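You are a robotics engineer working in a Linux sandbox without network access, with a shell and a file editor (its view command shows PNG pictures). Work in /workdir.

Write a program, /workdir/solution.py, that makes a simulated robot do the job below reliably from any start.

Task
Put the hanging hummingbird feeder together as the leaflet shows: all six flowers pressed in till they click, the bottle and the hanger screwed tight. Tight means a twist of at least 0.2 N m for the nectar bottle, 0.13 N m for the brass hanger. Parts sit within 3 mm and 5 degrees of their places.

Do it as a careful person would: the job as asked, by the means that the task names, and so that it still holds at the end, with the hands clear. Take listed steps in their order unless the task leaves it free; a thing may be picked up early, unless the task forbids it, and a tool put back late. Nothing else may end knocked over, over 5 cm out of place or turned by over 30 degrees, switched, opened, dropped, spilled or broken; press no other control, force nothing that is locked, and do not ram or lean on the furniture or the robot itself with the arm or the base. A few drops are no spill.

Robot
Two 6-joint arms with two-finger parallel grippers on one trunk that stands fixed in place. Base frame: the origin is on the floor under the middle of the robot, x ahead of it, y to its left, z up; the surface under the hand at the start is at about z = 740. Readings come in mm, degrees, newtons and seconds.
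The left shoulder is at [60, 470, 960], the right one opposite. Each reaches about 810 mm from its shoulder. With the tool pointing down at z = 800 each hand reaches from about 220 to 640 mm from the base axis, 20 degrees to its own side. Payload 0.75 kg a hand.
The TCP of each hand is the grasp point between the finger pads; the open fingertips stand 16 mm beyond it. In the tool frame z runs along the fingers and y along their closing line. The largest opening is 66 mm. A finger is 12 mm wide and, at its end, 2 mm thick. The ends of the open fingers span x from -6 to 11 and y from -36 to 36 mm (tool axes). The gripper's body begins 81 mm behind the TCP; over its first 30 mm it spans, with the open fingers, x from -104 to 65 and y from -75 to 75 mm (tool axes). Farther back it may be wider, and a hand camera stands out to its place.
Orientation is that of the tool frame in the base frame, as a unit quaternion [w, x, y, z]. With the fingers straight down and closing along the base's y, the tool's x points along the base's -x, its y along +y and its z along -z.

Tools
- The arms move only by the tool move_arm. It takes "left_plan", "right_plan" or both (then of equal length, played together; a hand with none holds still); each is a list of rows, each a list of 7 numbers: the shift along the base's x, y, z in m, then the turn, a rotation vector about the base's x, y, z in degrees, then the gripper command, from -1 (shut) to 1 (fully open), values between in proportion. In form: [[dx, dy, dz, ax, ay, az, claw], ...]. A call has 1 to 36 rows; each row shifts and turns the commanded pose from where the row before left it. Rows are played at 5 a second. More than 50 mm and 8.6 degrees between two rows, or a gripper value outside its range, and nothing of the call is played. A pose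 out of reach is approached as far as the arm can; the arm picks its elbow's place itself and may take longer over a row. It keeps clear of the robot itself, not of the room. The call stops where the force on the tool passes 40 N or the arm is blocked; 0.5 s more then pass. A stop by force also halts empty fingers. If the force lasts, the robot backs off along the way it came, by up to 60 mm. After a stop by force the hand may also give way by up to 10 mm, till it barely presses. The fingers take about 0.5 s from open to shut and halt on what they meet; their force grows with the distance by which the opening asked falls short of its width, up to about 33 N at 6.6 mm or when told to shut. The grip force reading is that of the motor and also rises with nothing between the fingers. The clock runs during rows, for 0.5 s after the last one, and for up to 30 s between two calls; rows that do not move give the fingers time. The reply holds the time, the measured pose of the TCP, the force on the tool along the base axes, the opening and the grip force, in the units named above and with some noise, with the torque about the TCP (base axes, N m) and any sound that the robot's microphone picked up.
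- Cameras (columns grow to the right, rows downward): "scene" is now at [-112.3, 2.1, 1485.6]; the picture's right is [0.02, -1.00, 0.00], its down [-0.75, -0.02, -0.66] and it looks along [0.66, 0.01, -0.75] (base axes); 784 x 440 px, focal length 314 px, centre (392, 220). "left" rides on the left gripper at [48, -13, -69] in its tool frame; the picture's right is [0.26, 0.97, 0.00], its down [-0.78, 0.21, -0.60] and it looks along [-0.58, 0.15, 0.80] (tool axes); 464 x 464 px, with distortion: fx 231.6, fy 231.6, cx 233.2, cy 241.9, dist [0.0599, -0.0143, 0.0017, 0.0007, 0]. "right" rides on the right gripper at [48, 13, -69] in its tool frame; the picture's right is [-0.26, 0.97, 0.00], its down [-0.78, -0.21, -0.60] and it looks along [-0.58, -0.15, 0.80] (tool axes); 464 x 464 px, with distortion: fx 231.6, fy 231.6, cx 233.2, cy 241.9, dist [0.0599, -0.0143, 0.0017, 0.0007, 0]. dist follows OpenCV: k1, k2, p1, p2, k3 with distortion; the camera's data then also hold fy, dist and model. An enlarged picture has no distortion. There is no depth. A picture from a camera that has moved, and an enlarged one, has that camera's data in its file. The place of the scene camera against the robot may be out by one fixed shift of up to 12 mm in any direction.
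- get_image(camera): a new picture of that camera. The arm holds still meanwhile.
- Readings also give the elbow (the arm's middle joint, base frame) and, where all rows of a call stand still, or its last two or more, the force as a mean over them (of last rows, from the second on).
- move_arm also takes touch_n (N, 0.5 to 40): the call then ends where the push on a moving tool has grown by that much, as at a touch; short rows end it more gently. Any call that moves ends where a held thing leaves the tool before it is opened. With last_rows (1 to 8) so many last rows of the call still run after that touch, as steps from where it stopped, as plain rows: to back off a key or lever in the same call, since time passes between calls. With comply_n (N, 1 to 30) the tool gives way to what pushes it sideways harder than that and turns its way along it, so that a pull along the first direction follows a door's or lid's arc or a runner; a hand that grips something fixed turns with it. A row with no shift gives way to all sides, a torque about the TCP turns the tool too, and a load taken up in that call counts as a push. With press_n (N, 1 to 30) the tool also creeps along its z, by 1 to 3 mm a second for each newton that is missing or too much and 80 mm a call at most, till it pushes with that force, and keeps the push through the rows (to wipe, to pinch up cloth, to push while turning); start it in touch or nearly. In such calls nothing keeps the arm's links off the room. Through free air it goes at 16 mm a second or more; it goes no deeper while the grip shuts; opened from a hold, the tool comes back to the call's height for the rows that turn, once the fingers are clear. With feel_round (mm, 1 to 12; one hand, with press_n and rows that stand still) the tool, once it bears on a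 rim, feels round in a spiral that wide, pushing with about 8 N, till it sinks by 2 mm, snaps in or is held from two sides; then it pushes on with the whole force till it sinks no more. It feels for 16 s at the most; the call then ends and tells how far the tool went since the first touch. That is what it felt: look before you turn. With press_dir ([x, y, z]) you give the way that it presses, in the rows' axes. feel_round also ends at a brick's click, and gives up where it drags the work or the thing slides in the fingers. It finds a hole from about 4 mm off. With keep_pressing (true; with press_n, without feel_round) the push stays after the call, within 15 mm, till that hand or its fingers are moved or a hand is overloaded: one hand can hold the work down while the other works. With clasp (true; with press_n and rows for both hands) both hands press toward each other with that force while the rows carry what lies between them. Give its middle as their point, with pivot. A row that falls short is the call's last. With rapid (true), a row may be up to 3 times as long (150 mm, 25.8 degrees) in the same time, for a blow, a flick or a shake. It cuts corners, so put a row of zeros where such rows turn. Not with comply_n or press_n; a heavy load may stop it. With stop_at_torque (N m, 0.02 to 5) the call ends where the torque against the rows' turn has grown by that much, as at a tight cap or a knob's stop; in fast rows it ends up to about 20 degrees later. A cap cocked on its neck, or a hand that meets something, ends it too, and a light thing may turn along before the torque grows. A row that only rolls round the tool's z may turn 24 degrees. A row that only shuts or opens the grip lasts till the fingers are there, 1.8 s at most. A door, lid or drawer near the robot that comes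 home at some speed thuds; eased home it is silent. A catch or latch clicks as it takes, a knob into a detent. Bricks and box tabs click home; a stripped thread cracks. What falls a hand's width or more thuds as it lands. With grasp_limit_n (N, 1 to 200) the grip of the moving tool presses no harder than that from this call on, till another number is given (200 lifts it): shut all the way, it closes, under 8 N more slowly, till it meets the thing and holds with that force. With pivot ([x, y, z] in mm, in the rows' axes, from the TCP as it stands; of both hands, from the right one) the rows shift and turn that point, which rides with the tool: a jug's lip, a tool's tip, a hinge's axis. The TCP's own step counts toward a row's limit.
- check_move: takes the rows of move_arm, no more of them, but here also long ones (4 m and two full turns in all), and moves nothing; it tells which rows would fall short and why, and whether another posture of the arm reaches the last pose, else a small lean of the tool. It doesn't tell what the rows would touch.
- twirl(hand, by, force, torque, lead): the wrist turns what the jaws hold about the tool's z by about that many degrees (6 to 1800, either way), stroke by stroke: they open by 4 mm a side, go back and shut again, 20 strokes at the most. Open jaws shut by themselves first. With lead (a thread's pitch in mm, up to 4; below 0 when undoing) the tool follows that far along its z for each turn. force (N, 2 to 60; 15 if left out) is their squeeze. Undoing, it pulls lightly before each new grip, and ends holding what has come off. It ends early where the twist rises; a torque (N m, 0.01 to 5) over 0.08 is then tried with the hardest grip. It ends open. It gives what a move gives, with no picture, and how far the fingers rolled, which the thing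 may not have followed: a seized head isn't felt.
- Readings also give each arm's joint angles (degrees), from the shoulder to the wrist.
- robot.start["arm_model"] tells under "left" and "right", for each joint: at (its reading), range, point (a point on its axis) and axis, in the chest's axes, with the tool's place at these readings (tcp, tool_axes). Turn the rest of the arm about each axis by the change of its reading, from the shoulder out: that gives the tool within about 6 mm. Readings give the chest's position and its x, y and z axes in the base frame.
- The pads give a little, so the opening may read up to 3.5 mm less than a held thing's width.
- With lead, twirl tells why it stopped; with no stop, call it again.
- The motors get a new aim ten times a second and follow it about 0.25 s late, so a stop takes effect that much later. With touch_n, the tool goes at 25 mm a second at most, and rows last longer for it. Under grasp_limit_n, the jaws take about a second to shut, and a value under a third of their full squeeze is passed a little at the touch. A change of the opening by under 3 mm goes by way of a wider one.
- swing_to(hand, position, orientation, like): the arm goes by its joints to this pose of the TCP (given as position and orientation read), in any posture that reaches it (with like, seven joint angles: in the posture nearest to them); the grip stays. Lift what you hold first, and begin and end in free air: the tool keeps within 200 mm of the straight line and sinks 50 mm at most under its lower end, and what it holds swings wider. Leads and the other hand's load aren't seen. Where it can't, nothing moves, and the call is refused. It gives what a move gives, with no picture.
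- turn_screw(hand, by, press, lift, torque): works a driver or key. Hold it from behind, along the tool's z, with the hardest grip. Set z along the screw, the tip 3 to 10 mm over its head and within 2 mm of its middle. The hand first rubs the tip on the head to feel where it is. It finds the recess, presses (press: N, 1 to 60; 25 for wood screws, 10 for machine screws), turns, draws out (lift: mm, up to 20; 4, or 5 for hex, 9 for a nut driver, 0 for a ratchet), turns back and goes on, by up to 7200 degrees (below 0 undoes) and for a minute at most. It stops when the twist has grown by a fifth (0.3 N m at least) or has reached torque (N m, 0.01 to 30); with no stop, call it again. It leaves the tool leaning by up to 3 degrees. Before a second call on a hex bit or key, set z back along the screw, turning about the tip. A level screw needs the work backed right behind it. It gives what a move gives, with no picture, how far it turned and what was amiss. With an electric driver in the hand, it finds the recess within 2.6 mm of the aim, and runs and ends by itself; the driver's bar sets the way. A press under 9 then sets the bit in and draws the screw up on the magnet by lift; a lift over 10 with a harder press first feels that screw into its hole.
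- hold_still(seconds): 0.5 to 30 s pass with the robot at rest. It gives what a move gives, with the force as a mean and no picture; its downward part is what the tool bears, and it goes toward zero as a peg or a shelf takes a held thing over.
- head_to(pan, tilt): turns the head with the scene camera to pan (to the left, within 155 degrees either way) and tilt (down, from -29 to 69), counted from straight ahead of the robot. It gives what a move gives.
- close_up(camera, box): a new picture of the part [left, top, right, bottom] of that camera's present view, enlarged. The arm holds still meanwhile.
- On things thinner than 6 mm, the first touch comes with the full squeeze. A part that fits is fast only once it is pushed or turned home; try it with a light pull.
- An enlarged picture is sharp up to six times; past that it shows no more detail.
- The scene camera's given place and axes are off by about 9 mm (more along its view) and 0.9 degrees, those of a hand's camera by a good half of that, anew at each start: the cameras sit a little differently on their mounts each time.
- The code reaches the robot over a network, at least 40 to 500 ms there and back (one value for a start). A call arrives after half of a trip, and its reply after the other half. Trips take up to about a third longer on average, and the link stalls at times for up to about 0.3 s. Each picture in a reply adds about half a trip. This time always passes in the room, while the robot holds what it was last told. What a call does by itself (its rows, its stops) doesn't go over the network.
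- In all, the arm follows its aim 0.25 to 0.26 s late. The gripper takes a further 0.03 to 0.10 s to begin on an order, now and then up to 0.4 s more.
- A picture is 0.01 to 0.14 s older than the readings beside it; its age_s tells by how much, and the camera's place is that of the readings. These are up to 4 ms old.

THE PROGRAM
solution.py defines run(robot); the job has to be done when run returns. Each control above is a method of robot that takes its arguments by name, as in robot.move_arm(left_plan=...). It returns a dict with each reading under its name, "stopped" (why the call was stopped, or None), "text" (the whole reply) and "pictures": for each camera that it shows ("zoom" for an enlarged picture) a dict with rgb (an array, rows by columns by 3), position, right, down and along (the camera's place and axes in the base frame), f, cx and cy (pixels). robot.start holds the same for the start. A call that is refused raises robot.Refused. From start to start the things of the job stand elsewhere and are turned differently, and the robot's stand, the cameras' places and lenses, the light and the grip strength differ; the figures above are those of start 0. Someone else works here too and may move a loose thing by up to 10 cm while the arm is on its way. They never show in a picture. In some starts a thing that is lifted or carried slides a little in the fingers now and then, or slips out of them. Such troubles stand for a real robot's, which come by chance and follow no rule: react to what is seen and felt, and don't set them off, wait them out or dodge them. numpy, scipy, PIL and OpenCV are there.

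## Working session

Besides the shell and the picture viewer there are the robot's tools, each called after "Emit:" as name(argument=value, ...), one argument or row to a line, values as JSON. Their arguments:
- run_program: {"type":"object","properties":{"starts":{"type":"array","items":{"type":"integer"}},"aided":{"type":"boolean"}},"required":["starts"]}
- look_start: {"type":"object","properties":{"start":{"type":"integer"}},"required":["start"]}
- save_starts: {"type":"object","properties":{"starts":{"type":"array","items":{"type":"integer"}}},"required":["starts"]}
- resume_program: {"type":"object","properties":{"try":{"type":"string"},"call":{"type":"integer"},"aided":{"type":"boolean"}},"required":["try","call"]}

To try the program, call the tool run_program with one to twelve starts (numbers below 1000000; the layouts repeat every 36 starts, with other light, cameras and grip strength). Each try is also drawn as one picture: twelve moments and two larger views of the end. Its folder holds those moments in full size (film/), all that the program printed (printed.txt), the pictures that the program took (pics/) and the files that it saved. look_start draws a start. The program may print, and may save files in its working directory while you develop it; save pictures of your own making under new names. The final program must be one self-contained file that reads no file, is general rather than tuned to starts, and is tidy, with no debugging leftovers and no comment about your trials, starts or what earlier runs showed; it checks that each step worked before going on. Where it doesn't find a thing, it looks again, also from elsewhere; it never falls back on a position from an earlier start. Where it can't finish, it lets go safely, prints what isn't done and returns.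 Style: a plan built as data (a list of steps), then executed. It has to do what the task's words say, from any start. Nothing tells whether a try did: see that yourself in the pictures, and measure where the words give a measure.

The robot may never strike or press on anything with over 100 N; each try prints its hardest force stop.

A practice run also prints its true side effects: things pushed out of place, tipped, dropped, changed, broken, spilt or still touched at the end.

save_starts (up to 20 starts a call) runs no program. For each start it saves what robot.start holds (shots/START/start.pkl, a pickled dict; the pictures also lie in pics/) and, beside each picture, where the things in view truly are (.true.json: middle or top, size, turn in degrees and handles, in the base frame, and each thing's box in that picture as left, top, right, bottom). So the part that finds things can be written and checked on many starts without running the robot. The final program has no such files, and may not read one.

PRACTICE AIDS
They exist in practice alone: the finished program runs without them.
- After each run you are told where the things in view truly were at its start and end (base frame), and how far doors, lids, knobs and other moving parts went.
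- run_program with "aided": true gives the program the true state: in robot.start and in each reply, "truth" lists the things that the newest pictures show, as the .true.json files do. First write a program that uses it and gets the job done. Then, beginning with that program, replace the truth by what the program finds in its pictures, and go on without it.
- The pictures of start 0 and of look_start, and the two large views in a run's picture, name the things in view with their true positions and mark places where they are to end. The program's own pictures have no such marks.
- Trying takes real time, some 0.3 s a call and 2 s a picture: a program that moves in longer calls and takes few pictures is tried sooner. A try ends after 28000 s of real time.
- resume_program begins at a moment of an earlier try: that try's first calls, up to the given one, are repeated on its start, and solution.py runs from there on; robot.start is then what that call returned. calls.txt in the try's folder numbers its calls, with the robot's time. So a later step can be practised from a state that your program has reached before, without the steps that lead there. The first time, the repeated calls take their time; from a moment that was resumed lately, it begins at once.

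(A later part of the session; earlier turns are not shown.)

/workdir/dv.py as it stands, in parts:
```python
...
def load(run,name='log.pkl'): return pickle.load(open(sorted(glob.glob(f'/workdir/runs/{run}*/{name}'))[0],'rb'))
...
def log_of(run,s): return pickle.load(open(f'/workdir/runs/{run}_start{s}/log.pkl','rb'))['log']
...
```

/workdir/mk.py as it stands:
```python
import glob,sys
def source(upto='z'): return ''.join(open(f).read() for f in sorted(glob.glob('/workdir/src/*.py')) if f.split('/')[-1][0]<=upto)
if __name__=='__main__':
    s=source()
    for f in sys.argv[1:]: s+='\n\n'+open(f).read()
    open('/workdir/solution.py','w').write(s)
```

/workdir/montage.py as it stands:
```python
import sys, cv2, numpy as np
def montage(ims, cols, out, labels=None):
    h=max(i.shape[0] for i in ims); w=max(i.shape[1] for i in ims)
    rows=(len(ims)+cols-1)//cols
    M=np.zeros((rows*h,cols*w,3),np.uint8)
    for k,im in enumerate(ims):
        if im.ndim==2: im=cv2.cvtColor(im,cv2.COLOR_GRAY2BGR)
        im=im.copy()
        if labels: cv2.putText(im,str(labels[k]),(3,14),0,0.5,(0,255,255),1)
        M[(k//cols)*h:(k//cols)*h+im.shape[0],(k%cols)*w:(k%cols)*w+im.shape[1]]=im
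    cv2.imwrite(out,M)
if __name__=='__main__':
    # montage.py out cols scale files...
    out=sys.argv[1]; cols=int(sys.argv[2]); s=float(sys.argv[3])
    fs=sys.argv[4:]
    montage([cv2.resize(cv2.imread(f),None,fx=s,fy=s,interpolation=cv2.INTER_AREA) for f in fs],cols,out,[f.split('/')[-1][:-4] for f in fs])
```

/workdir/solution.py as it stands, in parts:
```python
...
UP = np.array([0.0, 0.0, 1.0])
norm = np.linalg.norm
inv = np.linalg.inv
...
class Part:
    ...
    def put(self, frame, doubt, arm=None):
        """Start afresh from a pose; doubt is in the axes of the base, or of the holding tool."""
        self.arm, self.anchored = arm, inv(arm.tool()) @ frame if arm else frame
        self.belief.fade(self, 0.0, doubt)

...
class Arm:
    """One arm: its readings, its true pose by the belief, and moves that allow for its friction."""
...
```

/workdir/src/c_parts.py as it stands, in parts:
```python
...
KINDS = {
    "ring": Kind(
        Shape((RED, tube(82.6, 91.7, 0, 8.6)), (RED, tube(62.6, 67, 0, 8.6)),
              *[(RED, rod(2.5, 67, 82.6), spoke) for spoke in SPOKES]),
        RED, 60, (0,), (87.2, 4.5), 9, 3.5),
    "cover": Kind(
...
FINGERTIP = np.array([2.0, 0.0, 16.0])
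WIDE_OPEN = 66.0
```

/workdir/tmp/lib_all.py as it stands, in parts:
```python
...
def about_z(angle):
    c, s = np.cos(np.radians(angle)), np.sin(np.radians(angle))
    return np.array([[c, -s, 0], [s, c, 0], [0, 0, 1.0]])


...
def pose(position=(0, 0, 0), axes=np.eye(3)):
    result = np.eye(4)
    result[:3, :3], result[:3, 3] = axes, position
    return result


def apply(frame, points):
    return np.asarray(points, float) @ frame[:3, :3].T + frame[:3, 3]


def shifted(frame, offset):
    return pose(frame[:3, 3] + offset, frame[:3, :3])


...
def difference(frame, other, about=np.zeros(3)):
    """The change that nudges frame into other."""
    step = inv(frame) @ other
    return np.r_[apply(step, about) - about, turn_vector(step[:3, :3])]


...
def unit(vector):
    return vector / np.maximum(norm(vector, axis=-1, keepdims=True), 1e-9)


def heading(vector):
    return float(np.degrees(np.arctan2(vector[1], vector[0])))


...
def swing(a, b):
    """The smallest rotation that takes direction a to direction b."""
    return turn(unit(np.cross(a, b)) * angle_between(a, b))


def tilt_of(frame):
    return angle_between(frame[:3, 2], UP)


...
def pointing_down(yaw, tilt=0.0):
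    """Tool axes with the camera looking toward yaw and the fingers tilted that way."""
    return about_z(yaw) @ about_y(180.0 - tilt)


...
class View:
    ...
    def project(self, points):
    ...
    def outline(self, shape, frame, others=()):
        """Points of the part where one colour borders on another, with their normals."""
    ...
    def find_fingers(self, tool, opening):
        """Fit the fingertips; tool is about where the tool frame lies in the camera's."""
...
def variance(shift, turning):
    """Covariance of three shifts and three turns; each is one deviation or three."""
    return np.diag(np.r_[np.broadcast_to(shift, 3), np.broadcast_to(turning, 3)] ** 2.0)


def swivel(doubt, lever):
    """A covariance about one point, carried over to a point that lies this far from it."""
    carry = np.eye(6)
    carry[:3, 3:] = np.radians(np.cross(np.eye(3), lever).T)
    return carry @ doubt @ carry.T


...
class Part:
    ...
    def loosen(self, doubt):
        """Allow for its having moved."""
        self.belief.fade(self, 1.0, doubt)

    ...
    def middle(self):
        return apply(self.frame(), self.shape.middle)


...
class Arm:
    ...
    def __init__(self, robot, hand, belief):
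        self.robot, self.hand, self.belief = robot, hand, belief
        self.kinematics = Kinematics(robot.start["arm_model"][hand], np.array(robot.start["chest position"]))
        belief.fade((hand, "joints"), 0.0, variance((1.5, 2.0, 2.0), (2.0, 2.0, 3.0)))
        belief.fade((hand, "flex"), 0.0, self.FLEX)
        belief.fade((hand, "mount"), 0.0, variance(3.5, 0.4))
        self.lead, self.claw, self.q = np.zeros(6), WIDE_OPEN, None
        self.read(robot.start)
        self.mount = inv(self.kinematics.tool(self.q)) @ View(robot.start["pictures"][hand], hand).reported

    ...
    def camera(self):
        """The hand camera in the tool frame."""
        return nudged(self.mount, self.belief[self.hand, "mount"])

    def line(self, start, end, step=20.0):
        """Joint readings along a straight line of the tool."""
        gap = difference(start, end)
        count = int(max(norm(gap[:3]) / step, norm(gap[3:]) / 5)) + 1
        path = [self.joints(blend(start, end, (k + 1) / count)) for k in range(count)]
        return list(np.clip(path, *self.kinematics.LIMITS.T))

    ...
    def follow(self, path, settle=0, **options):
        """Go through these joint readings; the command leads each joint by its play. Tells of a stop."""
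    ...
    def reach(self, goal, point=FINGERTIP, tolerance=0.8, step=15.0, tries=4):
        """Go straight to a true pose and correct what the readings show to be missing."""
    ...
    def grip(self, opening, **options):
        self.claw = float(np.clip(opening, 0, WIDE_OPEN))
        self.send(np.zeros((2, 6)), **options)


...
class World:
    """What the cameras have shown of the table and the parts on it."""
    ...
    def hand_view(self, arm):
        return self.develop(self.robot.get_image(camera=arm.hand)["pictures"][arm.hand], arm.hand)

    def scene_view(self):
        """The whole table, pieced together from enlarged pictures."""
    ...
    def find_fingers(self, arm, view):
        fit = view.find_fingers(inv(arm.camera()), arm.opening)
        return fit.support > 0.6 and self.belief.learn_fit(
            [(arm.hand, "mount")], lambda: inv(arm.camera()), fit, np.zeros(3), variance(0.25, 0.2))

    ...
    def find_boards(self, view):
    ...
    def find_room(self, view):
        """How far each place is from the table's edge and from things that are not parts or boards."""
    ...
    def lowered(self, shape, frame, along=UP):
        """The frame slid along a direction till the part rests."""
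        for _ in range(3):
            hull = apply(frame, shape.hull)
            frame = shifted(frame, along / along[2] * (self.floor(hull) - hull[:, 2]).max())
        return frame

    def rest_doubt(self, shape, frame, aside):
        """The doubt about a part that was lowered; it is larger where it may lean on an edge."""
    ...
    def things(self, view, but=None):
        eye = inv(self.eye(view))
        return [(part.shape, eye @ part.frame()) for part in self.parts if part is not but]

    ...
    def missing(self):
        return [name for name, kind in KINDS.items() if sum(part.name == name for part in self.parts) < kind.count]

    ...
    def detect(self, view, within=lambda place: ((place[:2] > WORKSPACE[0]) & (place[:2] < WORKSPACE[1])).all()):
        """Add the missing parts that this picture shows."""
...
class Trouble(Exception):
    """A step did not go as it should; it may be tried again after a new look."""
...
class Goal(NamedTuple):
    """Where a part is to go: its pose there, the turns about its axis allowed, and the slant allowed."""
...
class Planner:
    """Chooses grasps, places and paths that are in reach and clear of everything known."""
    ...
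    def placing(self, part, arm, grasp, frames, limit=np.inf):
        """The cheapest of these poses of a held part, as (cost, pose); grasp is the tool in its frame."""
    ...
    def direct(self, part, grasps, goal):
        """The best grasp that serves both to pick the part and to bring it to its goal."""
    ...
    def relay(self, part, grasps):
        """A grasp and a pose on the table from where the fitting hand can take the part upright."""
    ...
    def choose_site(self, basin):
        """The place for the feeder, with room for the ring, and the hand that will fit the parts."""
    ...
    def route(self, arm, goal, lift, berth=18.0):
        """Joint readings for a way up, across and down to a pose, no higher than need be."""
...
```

```bash
cd /workdir && cat > src/i_skills.py <<'E'


# -------------------------------------------------------------------- skills

class Worker:
    """Looking, picking and putting down, each with its check."""

    STANDOFF = 75.0

    def __init__(self, robot):
        self.robot, self.world = robot, World(robot)
        self.planner, self.arms = Planner(self.world), list(self.world.arms.values())

    def named(self, name, fitted=None):
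        return [part for part in self.world.parts if part.name == name and fitted in (None, part.fitted)]

    # moving and looking

    def travel(self, arm, goal, lift=(0, 0)):
        if arm.follow(self.planner.route(arm, goal, lift), settle=1):
            raise Trouble(f"the {arm.hand} arm was stopped on its way: {arm.reply['stopped']}")

    def park(self, arm):
        goal = pose((270, np.sign(arm.kinematics.shoulder[1]) * 540, 1090), pointing_down(0))
        if norm(arm.tool()[:3, 3] - goal[:3, 3]) > 60:
            self.travel(arm, goal)

    def make_way(self, arm):
        for other in self.arms:
            if other is not arm:
                self.park(other)

    def look(self, arm):
        view = self.world.hand_view(arm)
        if arm.opening > 30 and not any(part.carrier is arm for part in self.world.parts):
            self.world.find_fingers(arm, view)
        return self.world.observe(view)

    def survey(self):
        for arm in self.arms:
            self.park(arm)
        self.robot.head_to(pan=0, tilt=52)
        view = self.world.scene_view()
        self.world.find_boards(view)
        self.world.detect(view)
        for arm in self.arms:
            self.calibrate(arm)
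        self.world.find_boards(view)
        self.world.find_room(view)

    def calibrate(self, arm):
        """Look at the large parts from a few postures, which shows how far the readings are off."""
        shoulder = arm.kinematics.shoulder * (1, 1, 0)
        offsets = [part.middle() * (1, 1, 0) - shoulder for part in self.world.parts if part.shape.extent > 50]
        offsets = sorted(offsets, key=norm)[:2]
        self.make_way(arm)
        for offset, roll, height in zip(offsets[::-1] * 2, (45, 0, -45), (1060, 1020, 1000)):
            spot = shoulder + unit(offset) * np.clip(norm(offset) - 30, 280, 500) + UP * height
            self.travel(arm, pose(spot, pointing_down(heading(offset) + roll)))
            self.look(arm)

    # picking and putting down

    def approach(self, arm, goal, point=FINGERTIP, **options):
        if arm.reach(goal, point, **options):
            raise Trouble(f"the {arm.hand} hand met something: {arm.reply['stopped']}")

    def pick(self, part, grasp):
        arm = grasp.arm

        def tool(back):
            return part.frame() @ grasp.frame @ pose(-UP * back)

        self.make_way(arm)
        arm.claw = WIDE_OPEN
        self.travel(arm, tool(self.STANDOFF))
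        part.loosen(variance((1.5, 1.5, 0.2), (0.2, 0.2, 2)))
        if not self.look(arm)[part]:
            raise Trouble(f"the {part.name} is not where it was")
        self.approach(arm, tool(part.kind.bite + 22), tolerance=2.5)
        self.look(arm)
        arm.grip(grasp.opening)
        self.approach(arm, tool(part.kind.bite + 8), tolerance=1.5)
        self.approach(arm, tool(0), tolerance=1.3)
        arm.grip(0)
        if not -6 < arm.opening - part.kind.width < 4:
            raise Trouble(f"the fingers missed the {part.name}")
        local = inv(arm.tool()) @ part.frame()
        pinch = apply(local, (0, grasp.side * part.kind.grip[0], part.kind.grip[1]))
        doubt = swivel(variance((1.5, 0.7, 1.5), (2.5, 4, 6)), apply(local, part.shape.middle) - pinch)
        part.put(arm.tool() @ shifted(local, (0, -pinch[1], 0)), doubt, arm)
        self.travel_up(arm, 40)
        self.look(arm)

    def travel_up(self, arm, height):
        if arm.follow(arm.line(arm.tool(), shifted(arm.tool(), UP * height), 12), settle=1):
            raise Trouble(f"the {arm.hand} hand could not rise: {arm.reply['stopped']}")

    def bring(self, part, target, height, **options):
        """Hold a part at a height over its target pose."""
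        goal = shifted(target, UP * height) @ inv(part.local())
        self.approach(part.carrier, goal, part.local()[:3, 3], **options)

    def release(self, part, carrier=None):
        arm = part.carrier
        part.put(part.frame(), variance(1.5, (2, 2, 4)), carrier)
        arm.grip(part.kind.width + 9)
        arm.follow(arm.line(arm.tool(), arm.tool() @ pose(-UP * (part.kind.bite + 30)), 10), settle=1)

    def set_down(self, part, frame):
        arm = part.carrier
        self.travel(arm, shifted(frame, UP * 30) @ inv(part.local()))
        self.look(arm)
        frame = self.world.lowered(part.shape, frame)
        self.bring(part, frame, 8, tolerance=4)
        arm.follow(arm.line(arm.tool(), shifted(arm.tool(), -UP * (part.frame()[2, 3] - frame[2, 3] + 2)), 3), settle=2)
        self.release(part)
        rest = self.world.lowered(part.shape, pose(part.frame()[:3, 3], swing(part.frame()[:3, 2], UP) @ part.frame()[:3, :3]))
        part.put(rest, self.world.rest_doubt(part.shape, rest, 3.0))
        if not self.look(arm)[part]:
            raise Trouble(f"the {part.name} did not stay where it was put")

    def fetch(self, part, goal):
        """Take a part so that it can go to its goal, setting it down on the way if need be."""
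        for _ in range(4):
            grasps = self.planner.grasps(part, self.arms)
            cost, grasp = self.planner.direct(part, grasps, goal)
            if grasp:
                return self.pick(part, grasp)
            cost, grasp, frame = self.planner.relay(part, grasps)
            if not grasp:
                break
            self.pick(part, grasp)
            self.set_down(part, frame)
        raise Trouble(f"the {part.name} is out of reach")

    def hover(self, part, base, seat, entry, turns):
        """Bring a held part just over the place where it goes in; seat is its pose in the base's frame."""
        arm = part.carrier
        frames = [base.frame() @ seat @ pose(axes=about_z(angle)) for angle in turns]
        _, best = self.planner.placing(part, arm, inv(part.local()), frames)
        seat = inv(base.frame()) @ best
        rise = entry - seat[2, 3]
        self.travel(arm, shifted(best, UP * (rise + 30)) @ inv(part.local()))
        part.loosen(variance(1.0, 2.0))
        for height, tolerance in ((12, 1.5), (5, 0.7)):
            self.look(arm)
            self.bring(part, base.frame() @ seat, rise + height, tolerance=tolerance)
        self.look(arm)
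        return seat
E
cat > exp/trace.py <<'E'
import pickle, time, sys, traceback, os, json
class Rec:
    def __init__(s,robot):
        s.robot=robot; s.start=robot.start; s.Refused=robot.Refused; s.log=[('start',{},dict(robot.start))]; s.truth=[]; s.base=0
    def __getattr__(s,n):
        if n.startswith('__'): raise AttributeError(n)
        def f(**k):
            r=getattr(s.robot,n)(**k); s.log.append((n,k,dict(r)))
            t=r.get('truth')
            if t and r.get('pictures'): s.truth=t['things'] if isinstance(t,dict) else t
            return r
        return f
    def __getstate__(s): return {}
    def __setstate__(s,d): pass
OUT=open('trace.txt','w')
def say(*a): print(*a,file=OUT,flush=True)
def r1(a,n=1): return str(np.round(a,n).tolist()).replace(', ',',')
def truth_miss(R,p):
    T=[t for t in R.truth if p.name in t['name'].split()]
    if not T: return ''
    t=min(T,key=lambda t:norm(p.middle()-t['centre']))
    return f"{r1(p.middle()-t['centre'])} tilt {tilt_of(p.frame()):.1f}/{t['tilt']}"
SHOTS=[]
def overlay_(v,items):
    im=np.clip(v.rgb,0,255).astype(np.uint8)[:,:,::-1].copy()
    for sh,fr in items:
        if apply(fr,sh.middle)[2]<20: continue
        P,n,s=v.outline(sh,fr,[i for i in items if i[1] is not fr])
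        for u in v.project(apply(fr,P)): cv2.circle(im,tuple(np.round(u*16).astype(int)),10,(255,0,0),-1,cv2.LINE_AA,4)
    return im
def ncall(R): return R.base+len(R.log)-1
def install(R):
    obs=World.observe
    def observe(W,view,*a,**k):
        r=obs(W,view,*a,**k); n=ncall(R)
        say(f'  look#{n} {view.camera[0]}',' '.join((p.name[:3].upper() if x else p.name[:3])+('*' if isinstance(p.carrier,Arm) else '') for p,x in r.items() if x is not None))
        near=[p for p,x in r.items() if x is not None and (view.camera=='scene' or norm(p.middle()-W.arms[view.camera].tool()[:3,3])<p.shape.extent+75)]
        if R.truth and near: say('      ',' | '.join(f'{p.name[:3]} {truth_miss(R,p)}' for p in near[:4]))
        im=overlay_(view,W.things(view)); cv2.putText(im,str(n),(4,18),0,.6,(255,255,255),2); cv2.imwrite(f'look{n:04d}.jpg',im)
        return r
    World.observe=observe
    read=Arm.read
    def rd(a,reply):
        read(a,reply)
        if len(R.log)>1:
            n,k,_=R.log[-1]; o={x:y for x,y in k.items() if not x.endswith('_plan')}
            ex={x:y for x,y in reply.items() if not x.startswith(('left_','right_','chest','head')) and x not in('text','pictures','truth','time') and y}
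            say(f"    #{ncall(R)} {n[:5]} {a.hand[0]} rows {len(k.get(a.hand+'_plan',[]))} {o or ''} tcp {r1(a.tool()[:3,3])} F {r1(a.force,0)} open {a.opening} {ex or ''}")
    Arm.read=rd
    for cls in Worker.__subclasses__()+[Worker]:
      for name,f in list(vars(cls).items()):
        if callable(f) and not name.startswith('_') and name not in('named','look','approach','travel','bring','make_way','travel_up','park'):
            def wrapf(f,name):
                def g(self,*a,**k):
                    say(f'{name}',*[x.name if isinstance(x,(Part,)) else f'{x.arm.hand} spin {x.spin:.0f} slant {x.slant:.0f} cost {x.cost:.0f}' if isinstance(x,Grasp) else x.hand if isinstance(x,Arm) else '' for x in a],f'@{ncall(R)} cpu {time.process_time():.0f}')
                    try: return f(self,*a,**k)
                    except Trouble as e:
                        if not hasattr(e,'said'): say('TROUBLE',e); e.said=1
                        raise
                return g
            if not isinstance(vars(cls)[name],(staticmethod,classmethod)): setattr(cls,name,wrapf(f,name))
class Pk(pickle.Pickler):
    def persistent_id(s,o):
        if isinstance(o,Rec): return 'robot'
        for n,k in KINDS.items():
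            if o is k: return 'kind:'+n
            if o is k.shape: return 'shape:'+n
        if isinstance(o,type) and o.__name__ in globals() and globals()[o.__name__] is o and o.__module__==Arm.__module__: return 'class:'+o.__name__
def checkpoint(R,obj,tag=''):
    with open(f'state{ncall(R)}.pkl','wb') as f: Pk(f).dump(obj)
    say('CHECKPOINT',ncall(R),tag)
def restore(R,path):
    class U(pickle.Unpickler):
        def persistent_load(s,i):
            if i=='robot': return R
            a,b=i.split(':'); return KINDS[b] if a=='kind' else KINDS[b].shape if a=='shape' else globals()[b]
    R.base=int(path.split('state')[-1][:-4]); return U(open(path,'rb')).load()
def finish(R): pickle.dump(dict(log=R.log),open('log.pkl','wb'))
E
cat > exp/x3.py <<'E'
def run(robot):
    R=Rec(robot); install(R); w=Worker(R)
    try:
        say('can read', os.path.exists('/workdir/mk.py'), os.getcwd())
        w.survey(); say(w.world.missing()); checkpoint(R,w)
        basin=w.named('basin')[0]; w.planner.choose_site(basin); say(w.planner.site)
        for name,entry,z in (('ring',28.5,8.5),('cover',48,28.5)):
            p=w.named(name)[0]
            w.fetch(p,Goal(basin.frame()@pose(UP*z),slant=25)); a=p.carrier
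            seat=w.hover(p,basin,pose(UP*z),entry,range(0,360,15))
            w.bring(p,basin.frame()@seat,entry-z+3,tolerance=.7); w.look(a); checkpoint(R,w,name)
            for k in range(4):
                a.follow(a.line(a.tool(),shifted(a.tool(),-UP*6),2),settle=2); w.look(a); say('rel',r1(difference(basin.frame()@seat,p.frame())))
            w.release(p,basin); p.fitted=True; w.look(a); say('rel',r1(difference(seat,p.local()))); checkpoint(R,w)
    except Exception: say(traceback.format_exc())
    finish(R)
E
python3 mk.py exp/trace.py exp/x3.py
```

```text
(no output)
```

Emit:
run_program(
  starts=[5],
  aided=true,
)

```text
start 5: the program ran to its end; ended at 147 s after 90 calls; force stops 0; side effects: none; picture: runs/011_start5/film.png
truly, at the start (base frame, mm): feeder basin middle [418.0, 384.0, 764.0], turned 7.0 degrees; perch ring middle [402.0, 635.0, 763.0], turned -89.0 degrees; feeder cover middle [362.0, 96.0, 758.0], turned -90.0 degrees; ant moat middle [353.0, 219.0, 753.0], turned 162.0 degrees; feeder flower middle [460.0, -114.0, 749.0], turned -167.0 degrees; feeder flower middle [455.0, 125.0, 758.0], turned 41.0 degrees; feeder flower middle [418.0, -98.0, 749.0], turned 130.0 degrees; feeder flower middle [482.0, 218.0, 749.0], turned 176.0 degrees; feeder flower middle [540.0, 215.0, 749.0], turned 145.0 degrees; feeder flower middle [245.0, -56.0, 749.0], turned -101.0 degrees; nectar bottle middle [268.0, 360.0, 821.0], turned -165.0 degrees; brass hanger middle [546.0, 10.0, 770.0], turned -118.0 degrees; right feeder parts board middle [418.0, 46.0, 752.0], turned -90.0 degrees; left feeder parts board middle [402.0, 635.0, 749.0], turned -89.0 degrees
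truly, at the end (base frame, mm): feeder basin middle [419.0, 384.0, 764.0], turned 7.0 degrees; perch ring middle [420.0, 385.0, 756.0], turned -136.0 degrees; feeder cover middle [420.0, 384.0, 781.0], turned -60.0 degrees; ant moat middle [332.0, 272.0, 753.0], turned 175.0 degrees; feeder flower middle [460.0, -114.0, 749.0], turned -167.0 degrees; feeder flower middle [455.0, 125.0, 758.0], turned 41.0 degrees; feeder flower middle [418.0, -98.0, 749.0], turned 130.0 degrees; feeder flower middle [482.0, 218.0, 749.0], turned 176.0 degrees; feeder flower middle [540.0, 215.0, 749.0], turned 145.0 degrees; feeder flower middle [245.0, -56.0, 749.0], turned -101.0 degrees; nectar bottle middle [268.0, 360.0, 821.0], turned -165.0 degrees; brass hanger middle [546.0, 10.0, 770.0], turned -118.0 degrees; left feeder parts board middle [402.0, 635.0, 749.0], turned -89.0 degrees; right feeder parts board middle [418.0, 46.0, 752.0], turned -90.0 degrees; feeder leaflet middle [790.0, 313.0, 873.0], turned -109.0 degrees
```

```bash
cd /workdir; cat runs/011_start5/trace.txt | cut -c1-230; head -5 runs/011_start5/calls.txt
```

```text
can read True /workdir/runs/011_start5
survey @0 cpu 1
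    #1 move_ l rows 10  tcp [269.2,539.9,1093.0] F [3.0,1.0,1.0] open 65.9 {"left joints allow a turn about the tool's z of": [150.0, -190.0]}
    #2 move_ r rows 27  tcp [269.9,-539.8,1101.2] F [2.0,-1.0,2.0] open 65.9 {"right joints allow a turn about the tool's z of": [190.0, -150.0]}
calibrate left @10 cpu 14
    #11 move_ l rows 13  tcp [407.4,398.2,1051.4] F [-4.0,2.0,-2.0] open 65.9 {"left joints allow a turn about the tool's z of": [220.0, -130.0]}
  look#12 l RIN BAS FLO FLO
    #13 move_ l rows 14  tcp [312.4,350.5,1027.6] F [3.0,-2.0,1.0] open 65.9 {"left joints allow a turn about the tool's z of": [170.0, -170.0]}
  look#14 l RIN BOT BAS COV moa
    #15 move_ l rows 10  tcp [406.4,399.1,993.9] F [-5.0,1.0,-1.0] open 65.9 {"left joints allow a turn about the tool's z of": [130.0, -220.0]}
  look#16 l RIN BOT BAS moa HAN FLO FLO
calibrate right @16 cpu 16
    #17 move_ l rows 14  tcp [270.2,539.9,1096.6] F [2.0,-0.0,2.0] open 65.9 {"left joints allow a turn about the tool's z of": [150.0, -190.0]}
    #18 move_ r rows 27  tcp [180.4,15.4,1047.1] F [-1.0,-6.0,-2.0] open 65.9 {"right joints allow a turn about the tool's z of": [220.0, -130.0]}
  look#19 r COV MOA FLO FLO FLO
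    #20 move_ r rows 14  tcp [293.0,-26.4,1018.8] F [3.0,6.0,2.0] open 65.9 {"right joints allow a turn about the tool's z of": [170.0, -170.0]}
  look#21 r RIN BAS COV moa FLO FLO FLO
    #22 move_ r rows 10  tcp [180.2,13.4,1000.8] F [1.0,6.0,1.0] open 65.9 {"right joints allow a turn about the tool's z of": [130.0, -210.0]}
  look#23 r BAS COV MOA HAN FLO
[]
CHECKPOINT 23 
[417.01445826 385.72058061 741.02954694]
fetch ring  @23 cpu 18
pick ring left spin 345 slant 0 cost 5 @23 cpu 21
    #24 move_ r rows 27  tcp [268.8,-540.4,1102.9] F [2.0,-1.0,3.0] open 65.9 {"right joints allow a turn about the tool's z of": [190.0, -150.0]}
    #25 move_ l rows 15  tcp [424.2,552.8,840.9] F [2.0,0.0,1.0] open 65.9 {"left joints allow a turn about the tool's z of": [180.0, -170.0]}
  look#26 l RIN bas
       rin [-0.7,1.3,-2.2] tilt 0.8/0
    #27 move_ l rows 5  tcp [427.9,551.3,800.3] F [1.0,-0.0,2.0] open 65.9 {"left joints allow a turn about the tool's z of": [180.0, -170.0]}
  look#28 l RIN
       rin [0.0,1.1,-2.1] tilt 0.8/0
    #29 move_ l rows 2  tcp [427.8,551.1,798.5] F [1.0,0.0,1.0] open 21.0 {"left joints allow a turn about the tool's z of": [180.0, -170.0]}
    #30 move_ l rows 3  tcp [426.9,553.7,785.5] F [-0.0,-0.0,1.0] open 21.0 {"left joints allow a turn about the tool's z of": [180.0, -170.0]}
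    #31 move_ l rows 3  tcp [427.0,554.2,785.4] F [-1.0,1.0,2.0] open 21.0 {"left joints allow a turn about the tool's z of": [180.0, -170.0]}
    #32 move_ l rows 3  tcp [428.4,552.8,785.0] F [-1.0,0.0,1.0] open 21.0 {"left joints allow a turn about the tool's z of": [180.0, -170.0]}
    #33 move_ l rows 3  tcp [429.5,552.8,775.6] F [-1.0,-0.0,1.0] open 21.0 {"left joints allow a turn about the tool's z of": [180.0, -170.0]}
    #34 move_ l rows 2  tcp [430.0,552.6,775.3] F [-0.0,2.0,3.0] open 6.3 {"left joints allow a turn about the tool's z of": [180.0, -170.0]}
    #35 move_ l rows 5  tcp [432.4,552.6,815.4] F [0.0,-0.0,-3.0] open 6.3 {"left joints allow a turn about the tool's z of": [170.0, -170.0]}
  look#36 l RIN* BAS
       rin [0.2,0.5,-1.9] tilt 0.3/0
hover ring basin    @36 cpu 22
    #37 move_ l rows 15  tcp [378.4,313.1,820.2] F [1.0,0.0,2.0] open 6.3 {"left joints allow a turn about the tool's z of": [170.0, -180.0]}
  look#38 l RIN* BAS moa
       rin [-0.3,1.1,0.6] tilt 1.6/1 | bas [-0.1,1.8,1.1] tilt 0.3/0
    #39 move_ l rows 4  tcp [375.9,309.5,798.0] F [-2.0,2.0,0.0] open 6.3 {"left joints allow a turn about the tool's z of": [170.0, -180.0]}
    #40 move_ l rows 3  tcp [377.5,309.1,798.4] F [-2.0,2.0,0.0] open 6.3 {"left joints allow a turn about the tool's z of": [170.0, -180.0]}
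  look#41 l RIN* BAS moa
       rin [0.3,1.3,-0.4] tilt 0.7/1 | bas [0.0,1.6,1.1] tilt 0.3/0
    #42 move_ l rows 3  tcp [379.2,308.9,794.7] F [-2.0,0.0,1.0] open 6.3 {"left joints allow a turn about the tool's z of": [170.0, -180.0]}
    #43 move_ l rows 3  tcp [377.7,308.8,794.6] F [-1.0,1.0,1.0] open 6.3 {"left joints allow a turn about the tool's z of": [170.0, -180.0]}
  look#44 l RIN* bas moa
       rin [-0.1,1.7,-0.2] tilt 0.5/1 | bas [0.0,1.6,1.1] tilt 0.3/0 | moa [-7.8,-2.4,10.1] tilt 98.1/0
    #45 move_ l rows 3  tcp [378.4,309.7,790.5] F [-1.0,0.0,0.0] open 6.3 {"left joints allow a turn about the tool's z of": [170.0, -180.0]}
    #46 move_ l rows 3  tcp [377.5,309.4,790.3] F [-1.0,0.0,0.0] open 6.3 {"left joints allow a turn about the tool's z of": [170.0, -180.0]}
  look#47 l RIN* bas moa
       rin [0.2,1.7,-0.4] tilt 0.4/0 | bas [0.0,1.6,1.1] tilt 0.3/0 | moa [-7.8,-2.4,10.1] tilt 98.1/0
CHECKPOINT 47 ring
    #48 move_ l rows 5  tcp [375.5,309.6,785.7] F [2.0,-1.0,2.0] open 6.3 {"left joints allow a turn about the tool's z of": [170.0, -180.0]}
  look#49 l RIN* bas moa
       rin [-0.6,1.3,-0.8] tilt 0.4/1 | bas [0.0,1.6,1.1] tilt 0.3/0 | moa [-7.8,-2.4,10.1] tilt 98.1/0
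rel [-1.7,0.2,18.3,0.0,-0.3,-0.5]
    #50 move_ l rows 5  tcp [375.1,310.0,779.0] F [3.0,-1.0,2.0] open 6.3 {"left joints allow a turn about the tool's z of": [170.0, -180.0]}
  look#51 l RIN* bas moa
       rin [-0.3,1.9,-3.4] tilt 0.5/2 | bas [0.0,1.6,1.1] tilt 0.3/0 | moa [-7.8,-2.4,10.1] tilt 98.1/0
rel [-1.4,-0.1,11.7,0.2,-0.1,-1.0]
    #52 move_ l rows 5  tcp [375.0,309.9,773.1] F [3.0,1.0,2.0] open 6.3 {"left joints allow a turn about the tool's z of": [170.0, -180.0]}
  look#53 l RIN* bas moa
       rin [-1.1,2.1,-3.1] tilt 0.7/2 | bas [0.0,1.6,1.1] tilt 0.3/0 | moa [-7.8,-2.4,10.1] tilt 98.1/0
rel [-1.2,0.1,6.0,0.4,-0.1,-1.0]
    #54 move_ l rows 5  tcp [375.1,309.9,769.2] F [0.0,-0.0,8.0] open 6.3 {"left joints allow a turn about the tool's z of": [170.0, -180.0]}
  look#55 l RIN* bas moa
       rin [-0.1,1.9,-3.0] tilt 0.8/2 | bas [0.0,1.6,1.1] tilt 0.3/0 | moa [-7.8,-2.4,10.1] tilt 98.1/0
rel [-1.2,-0.0,2.2,0.5,-0.1,-1.0]
release ring basin @55 cpu 24
    #56 move_ l rows 2  tcp [372.8,310.5,765.1] F [-2.0,-0.0,2.0] open 18.3 {"left joints allow a turn about the tool's z of": [170.0, -180.0]}
    #57 move_ l rows 5  tcp [374.8,308.8,800.4] F [-1.0,0.0,-3.0] open 18.3 {"left joints allow a turn about the tool's z of": [170.0, -180.0]}
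  look#58 l RIN bas moa FLO FLO
       rin [-0.5,-0.3,-0.1] tilt 0.3/0 | bas [0.3,1.0,1.2] tilt 0.3/0
rel [0.3,-0.3,1.9,-0.4,0.3,-0.9]
CHECKPOINT 58 
fetch cover  @58 cpu 25
pick cover left spin 315 slant 0 cost 8 @58 cpu 27
    #59 move_ l rows 12  tcp [364.6,97.4,842.6] F [-4.0,4.0,0.0] open 65.9 {"left joints allow a turn about the tool's z of": [180.0, -170.0]}
  look#60 l COV moa HAN FLO FLO FLO
       cov [-1.0,1.4,1.7] tilt 0.2/0
    #61 move_ l rows 5  tcp [362.3,95.3,801.5] F [1.0,-1.0,1.0] open 65.9 {"left joints allow a turn about the tool's z of": [180.0, -170.0]}
  look#62 l COV HAN flo FLO
       cov [-1.2,1.6,2.1] tilt 0.2/0
    #63 move_ l rows 2  tcp [362.0,95.3,800.7] F [-0.0,-1.0,1.0] open 56.9 {"left joints allow a turn about the tool's z of": [180.0, -170.0]}
    #64 move_ l rows 3  tcp [362.4,97.0,788.1] F [0.0,-0.0,1.0] open 56.9 {"left joints allow a turn about the tool's z of": [180.0, -170.0]}
    #65 move_ l rows 3  tcp [361.9,97.1,774.8] F [1.0,-1.0,2.0] open 56.9 {"left joints allow a turn about the tool's z of": [180.0, -170.0]}
    #66 move_ l rows 2  tcp [361.5,97.3,774.7] F [-1.0,2.0,3.0] open 43.7 {"left joints allow a turn about the tool's z of": [180.0, -170.0]}
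    #67 move_ l rows 5  tcp [360.6,96.6,810.6] F [-1.0,0.0,-4.0] open 43.7 {"left joints allow a turn about the tool's z of": [180.0, -170.0]}
  look#68 l COV* moa HAN
       cov [-1.7,1.5,1.7] tilt 0.5/0
hover cover basin    @68 cpu 28
    #69 move_ l rows 17  tcp [421.2,382.3,850.1] F [2.0,-1.0,1.0] open 43.7 {"left joints allow a turn about the tool's z of": [170.0, -170.0]}
  look#70 l RIN COV*
       rin [-0.4,-0.3,-0.4] tilt 0.2/0 | cov [-1.7,0.4,1.7] tilt 0.6/1
    #71 move_ l rows 4  tcp [419.0,385.4,824.7] F [1.0,1.0,1.0] open 43.7 {"left joints allow a turn about the tool's z of": [170.0, -170.0]}
  look#72 l RIN BAS COV*
       rin [-0.1,-0.4,-0.4] tilt 0.3/0 | bas [-0.1,0.9,1.1] tilt 0.3/0 | cov [-1.0,0.5,1.5] tilt 0.4/1
    #73 move_ l rows 3  tcp [419.2,384.5,816.7] F [1.0,0.0,1.0] open 43.7 {"left joints allow a turn about the tool's z of": [170.0, -170.0]}
  look#74 l RIN BAS COV*
       rin [0.0,-0.6,-0.3] tilt 0.4/0 | bas [-0.1,0.8,1.1] tilt 0.3/0 | cov [-0.9,0.7,2.5] tilt 0.8/1
    #75 move_ l rows 3  tcp [418.7,384.6,816.1] F [1.0,-0.0,0.0] open 43.7 {"left joints allow a turn about the tool's z of": [170.0, -170.0]}
    #76 move_ l rows 3  tcp [418.4,384.7,815.9] F [-1.0,-0.0,0.0] open 43.7 {"left joints allow a turn about the tool's z of": [170.0, -170.0]}
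    #77 move_ l rows 3  tcp [418.4,384.7,815.7] F [-1.0,-0.0,0.0] open 43.7 {"left joints allow a turn about the tool's z of": [170.0, -170.0]}
    #78 move_ l rows 3  tcp [419.9,384.7,815.8] F [-1.0,1.0,2.0] open 43.7 {"left joints allow a turn about the tool's z of": [170.0, -170.0]}
  look#79 l RIN BAS COV*
       rin [0.1,-0.6,-0.3] tilt 0.4/0 | bas [-0.2,0.8,1.1] tilt 0.3/0 | cov [-0.4,0.1,2.4] tilt 0.8/1
CHECKPOINT 79 cover
    #80 move_ l rows 5  tcp [421.0,384.2,813.0] F [-1.0,-1.0,5.0] open 43.7 {"left joints allow a turn about the tool's z of": [170.0, -170.0]}
  look#81 l RIN BAS COV*
       rin [0.1,-0.6,-0.4] tilt 0.4/0 | bas [-0.2,0.8,1.1] tilt 0.3/0 | cov [0.0,0.6,1.6] tilt 0.6/1
rel [1.9,-1.1,20.5,0.4,0.4,-0.6]
    #82 move_ l rows 5  tcp [421.8,383.6,810.4] F [-3.0,1.0,12.0] open 43.7 {"left joints allow a turn about the tool's z of": [170.0, -170.0]}
  look#83 l RIN bas cov*
       rin [0.2,-0.6,-0.5] tilt 0.4/0 | bas [-0.2,0.8,1.1] tilt 0.3/0 | cov [0.8,-0.3,1.8] tilt 0.3/5
rel [2.2,-2.4,17.6,0.1,0.1,-0.3]
    #84 move_ l rows 6  tcp [420.7,383.7,801.6] F [-4.0,-0.0,6.0] open 43.7 {"left joints allow a turn about the tool's z of": [170.0, -170.0]}
  look#85 l RIN cov*
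       rin [0.2,-0.5,-0.5] tilt 0.4/0 | cov [0.6,-0.1,2.3] tilt 0.5/4
rel [1.1,-1.6,9.2,0.3,0.3,-0.4]
    #86 move_ l rows 5  tcp [420.6,383.6,796.9] F [-5.0,2.0,12.0] open 43.7 {"left joints allow a turn about the tool's z of": [170.0, -170.0]}
  look#87 l RIN cov*
       rin [-0.8,-0.5,-0.5] tilt 0.3/0 | cov [-0.6,-0.2,1.6] tilt 0.5/0
rel [0.9,-1.6,4.5,0.3,0.4,-0.3]
release cover basin @87 cpu 32
    #88 move_ l rows 2  tcp [421.2,383.5,793.9] F [-0.0,1.0,2.0] open 53.8 {"left joints allow a turn about the tool's z of": [170.0, -170.0]}
    #89 move_ l rows 5  tcp [420.9,382.4,829.1] F [-0.0,0.0,-2.0] open 53.8 {"left joints allow a turn about the tool's z of": [170.0, -170.0]}
  look#90 l RIN bas COV
       rin [-0.8,-0.5,-0.5] tilt 0.3/0 | bas [-1.2,0.8,1.1] tilt 0.3/0 | cov [-0.8,-0.2,1.9] tilt 3.2/0
rel [0.4,-1.3,4.8,1.4,2.9,-0.2]
CHECKPOINT 90 
1 2.6 s move_arm
2 8.7 s move_arm
3 9.9 s head_to
4 10.0 s get_image
5 10.2 s close_up
```

View /workdir/runs/011_start5/film.png

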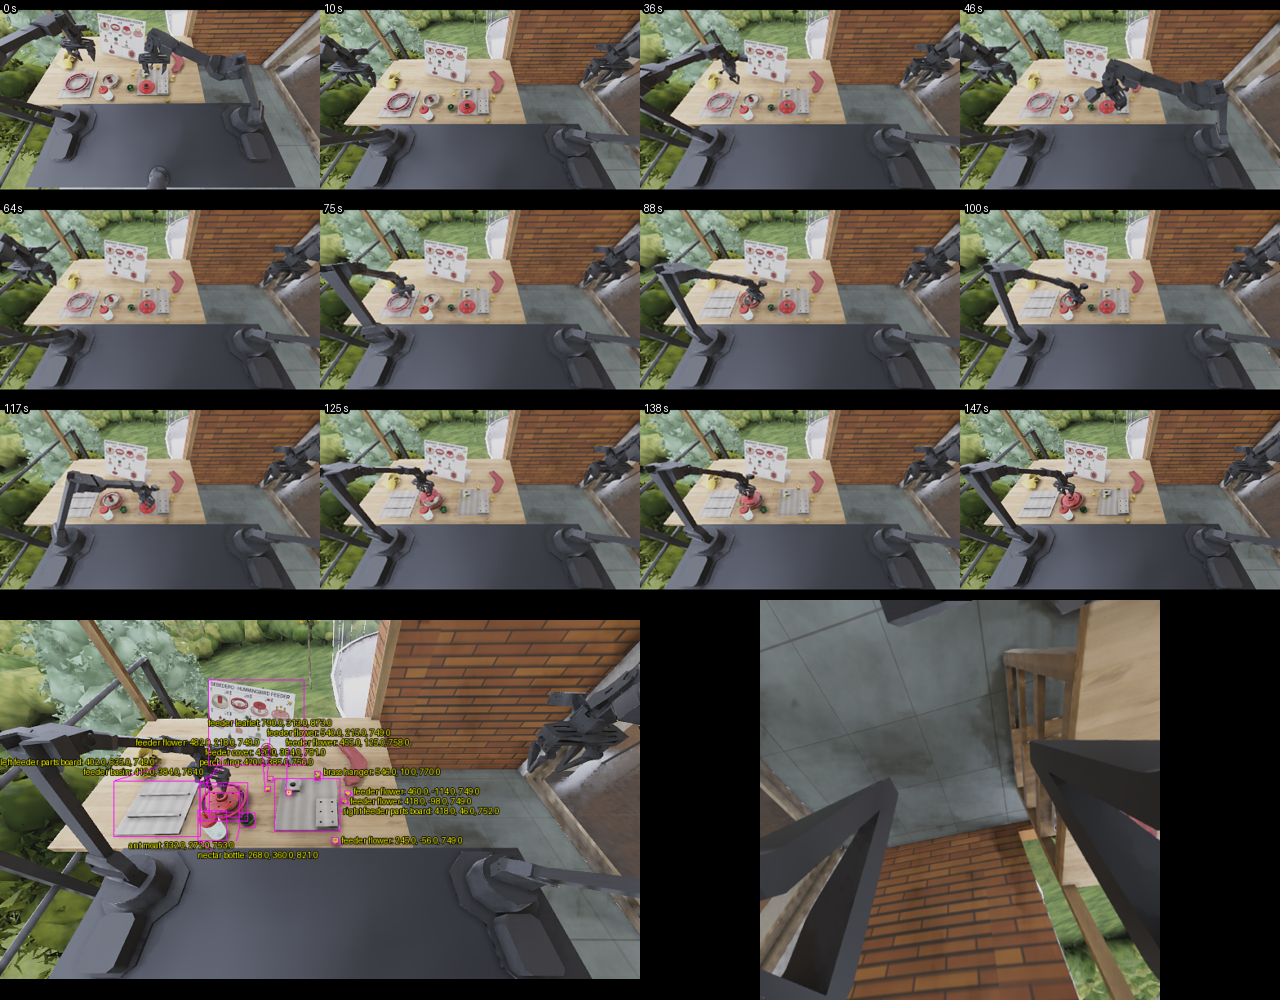

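```bash
cd /workdir && python3 - <<'E'
from dv import *
L=log_of('011',5); last=None
for i,(n,k,r) in enumerate(L):
    for t in r.get('truth',[]) or []:
        if 'moat' in t['name'] and t['centre']!=last: last=t['centre']; print(i,n,r.get('time'),t)
print(L[56][2]['text'])
ims=[cv2.imread(f'runs/011_start5/look{n:04d}.jpg') for n in (16,28,38,47,58,62,72,90)]
montage(ims,4,'tmp/m.png')
E
```

```text
0 start 0.0 {'name': 'ant moat', 'centre': [353.0, 219.0, 753.0], 'size': [52.0, 52.0, 26.0], 'yaw': 162.0, 'tilt': 0, 'foot_top_z': [740.0, 766.0]}
59 move_arm 110.2 {'name': 'ant moat', 'centre': [332.0, 272.0, 753.0], 'size': [52.0, 52.0, 26.0], 'yaw': 175.0, 'tilt': 0, 'foot_top_z': [740.0, 766.0]}
time: 102.3
left_position: [373.4, 309.6, 766.7]
left_orientation: [-0.015, 0.264, 0.964, -0.008]
left_force: [-1.6, -0.3, 1.6]
left_mean force: [-0.66, 0.66, 4.65]
left_ft_torque: [0.01, -0.02, -0.02]
left_opening: 18.3
left_grasp_force: 0.1
left_joint angles: [26.4, 24.7, 0.0, 118.9, 1.9, 38.0, -5.8]
left_elbow: [221.1, 389.9, 1208.1]
right_position: [264.5, -543.5, 1092.3]
right_orientation: [0.007, -0.021, 1.0, -0.001]
right_force: [0.5, -0.5, -0.3]
right_mean force: [0.37, -0.03, -0.08]
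right_ft_torque: [-0.03, 0.0, -0.01]
right_opening: 65.9
right_grasp_force: 0.0
right_joint angles: [-20.0, -27.0, 0.0, 109.8, 0.2, 96.5, -22.3]
right_elbow: [-18.0, -442.0, 1253.9]
left joints allow a turn about the tool's z of: [170.0, -180.0]
chest position: [-0.1, 0.0, 960.1]
chest axes: [[1.0, 0.0, 0.0], [0.0, 1.0, 0.0], [0.0, 0.0, 1.0]]
head pan, tilt: [-0.1, 52.0]
```

View /workdir/tmp/m.png

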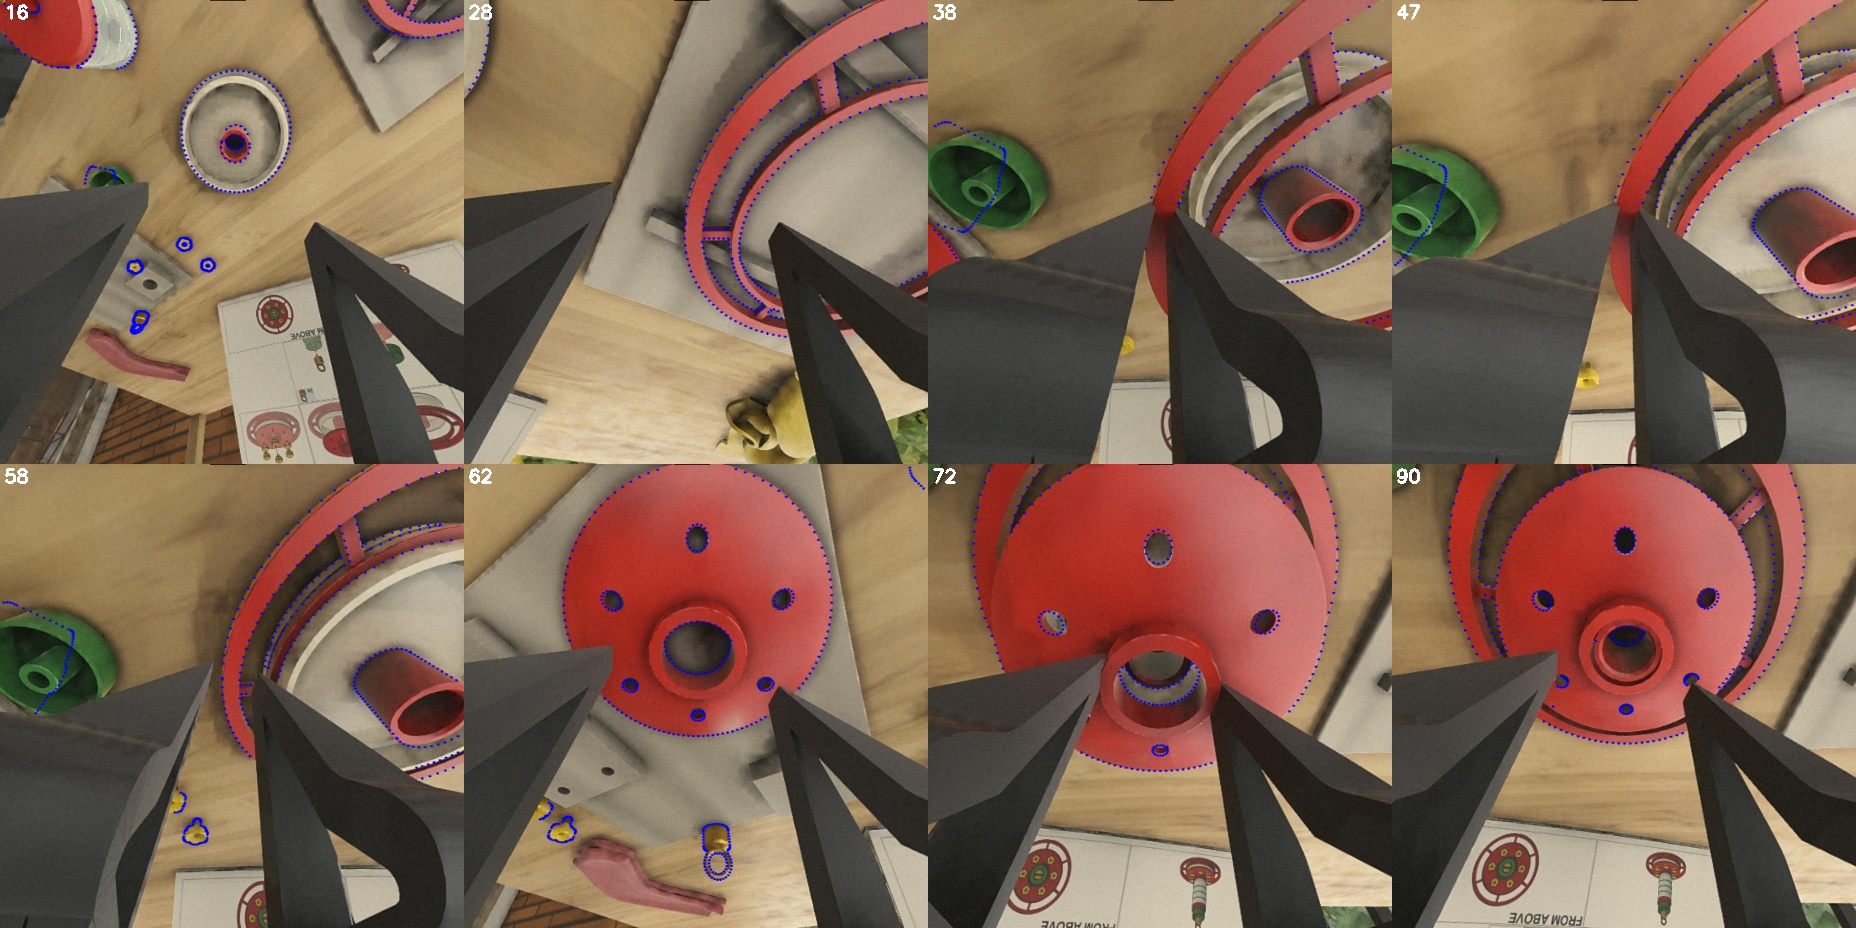

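```bash
cd /workdir && ls -l --time-style=full-iso runs/011_start5 | awk '{print $7,$9}' | sort | cut -c1-8,19- | tr '\n' ' '; echo; for d in runs/009_*; do ls -l --time-style=full-iso $d | awk '{print $7}' | sort | sed -n '2p;$p' | cut -c1-8 | tr '\n' ' '; echo; done; nproc; ps aux --sort=-%cpu | head -5 | cut -c1-200
```

```text
  00:00:00 calls.txt 00:00:00 film.png 00:51:48 solution.py 00:51:48 printed.txt 00:52:41 look0012.jpg 00:52:47 look0014.jpg 00:52:54 look0016.jpg 00:53:06 look0019.jpg 00:53:12 look0021.jpg 00:53:18 look0023.jpg 00:53:19 state23.pkl 00:53:36 look0026.jpg 00:53:40 look0028.jpg 00:53:52 look0036.jpg 00:54:01 look0038.jpg 00:54:07 look0041.jpg 00:54:13 look0044.jpg 00:54:19 look0047.jpg 00:54:19 state47.pkl 00:54:25 look0049.jpg 00:54:30 look0051.jpg 00:54:35 look0053.jpg 00:54:40 look0055.jpg 00:54:47 look0058.jpg 00:54:47 state58.pkl 00:54:57 look0060.jpg 00:55:01 look0062.jpg 00:55:10 look0068.jpg 00:55:18 look0070.jpg 00:55:22 look0072.jpg 00:55:26 look0074.jpg 00:55:36 look0079.jpg 00:55:36 state79.pkl 00:55:40 look0081.jpg 00:55:46 look0083.jpg 00:55:52 look0085.jpg 00:55:57 look0087.jpg 00:56:03 pics 00:56:03 look0090.jpg 00:56:03 state90.pkl 00:56:03 trace.txt 00:56:03 log.pkl 00:56:15 film 
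00:00:00 00:21:03 
00:00:00 00:21:36 
00:00:00 00:20:59 
00:00:00 00:21:00 
00:00:00 00:20:25 
00:00:00 00:21:28 
00:00:00 00:21:00 
00:00:00 00:21:38 
2
USER       PID %CPU %MEM    VSZ   RSS TTY      STAT START   TIME COMMAND
root         1  0.3  0.3  65216 13032 ?        S<Ll Dec22   0:20 /process_api --firecracker-init --addr 0.0.0.0:2024 --max-ws-buffer-size 32768 --block-local-connections --log-vsock-port 5002 --contro
root      2688  0.2  0.0      0     0 ?        I    00:51   0:01 [kdamond.0]
root       445  0.0  0.0   5556  1092 ?        Sl   Dec22   0:01 line_io_tools/binary_backend --uid 1000 --gid 1000 --startup-timeout 60 --env {"AWS_CA_BUNDLE": "/etc/ssl/certs/ca-certificates.crt", "
```

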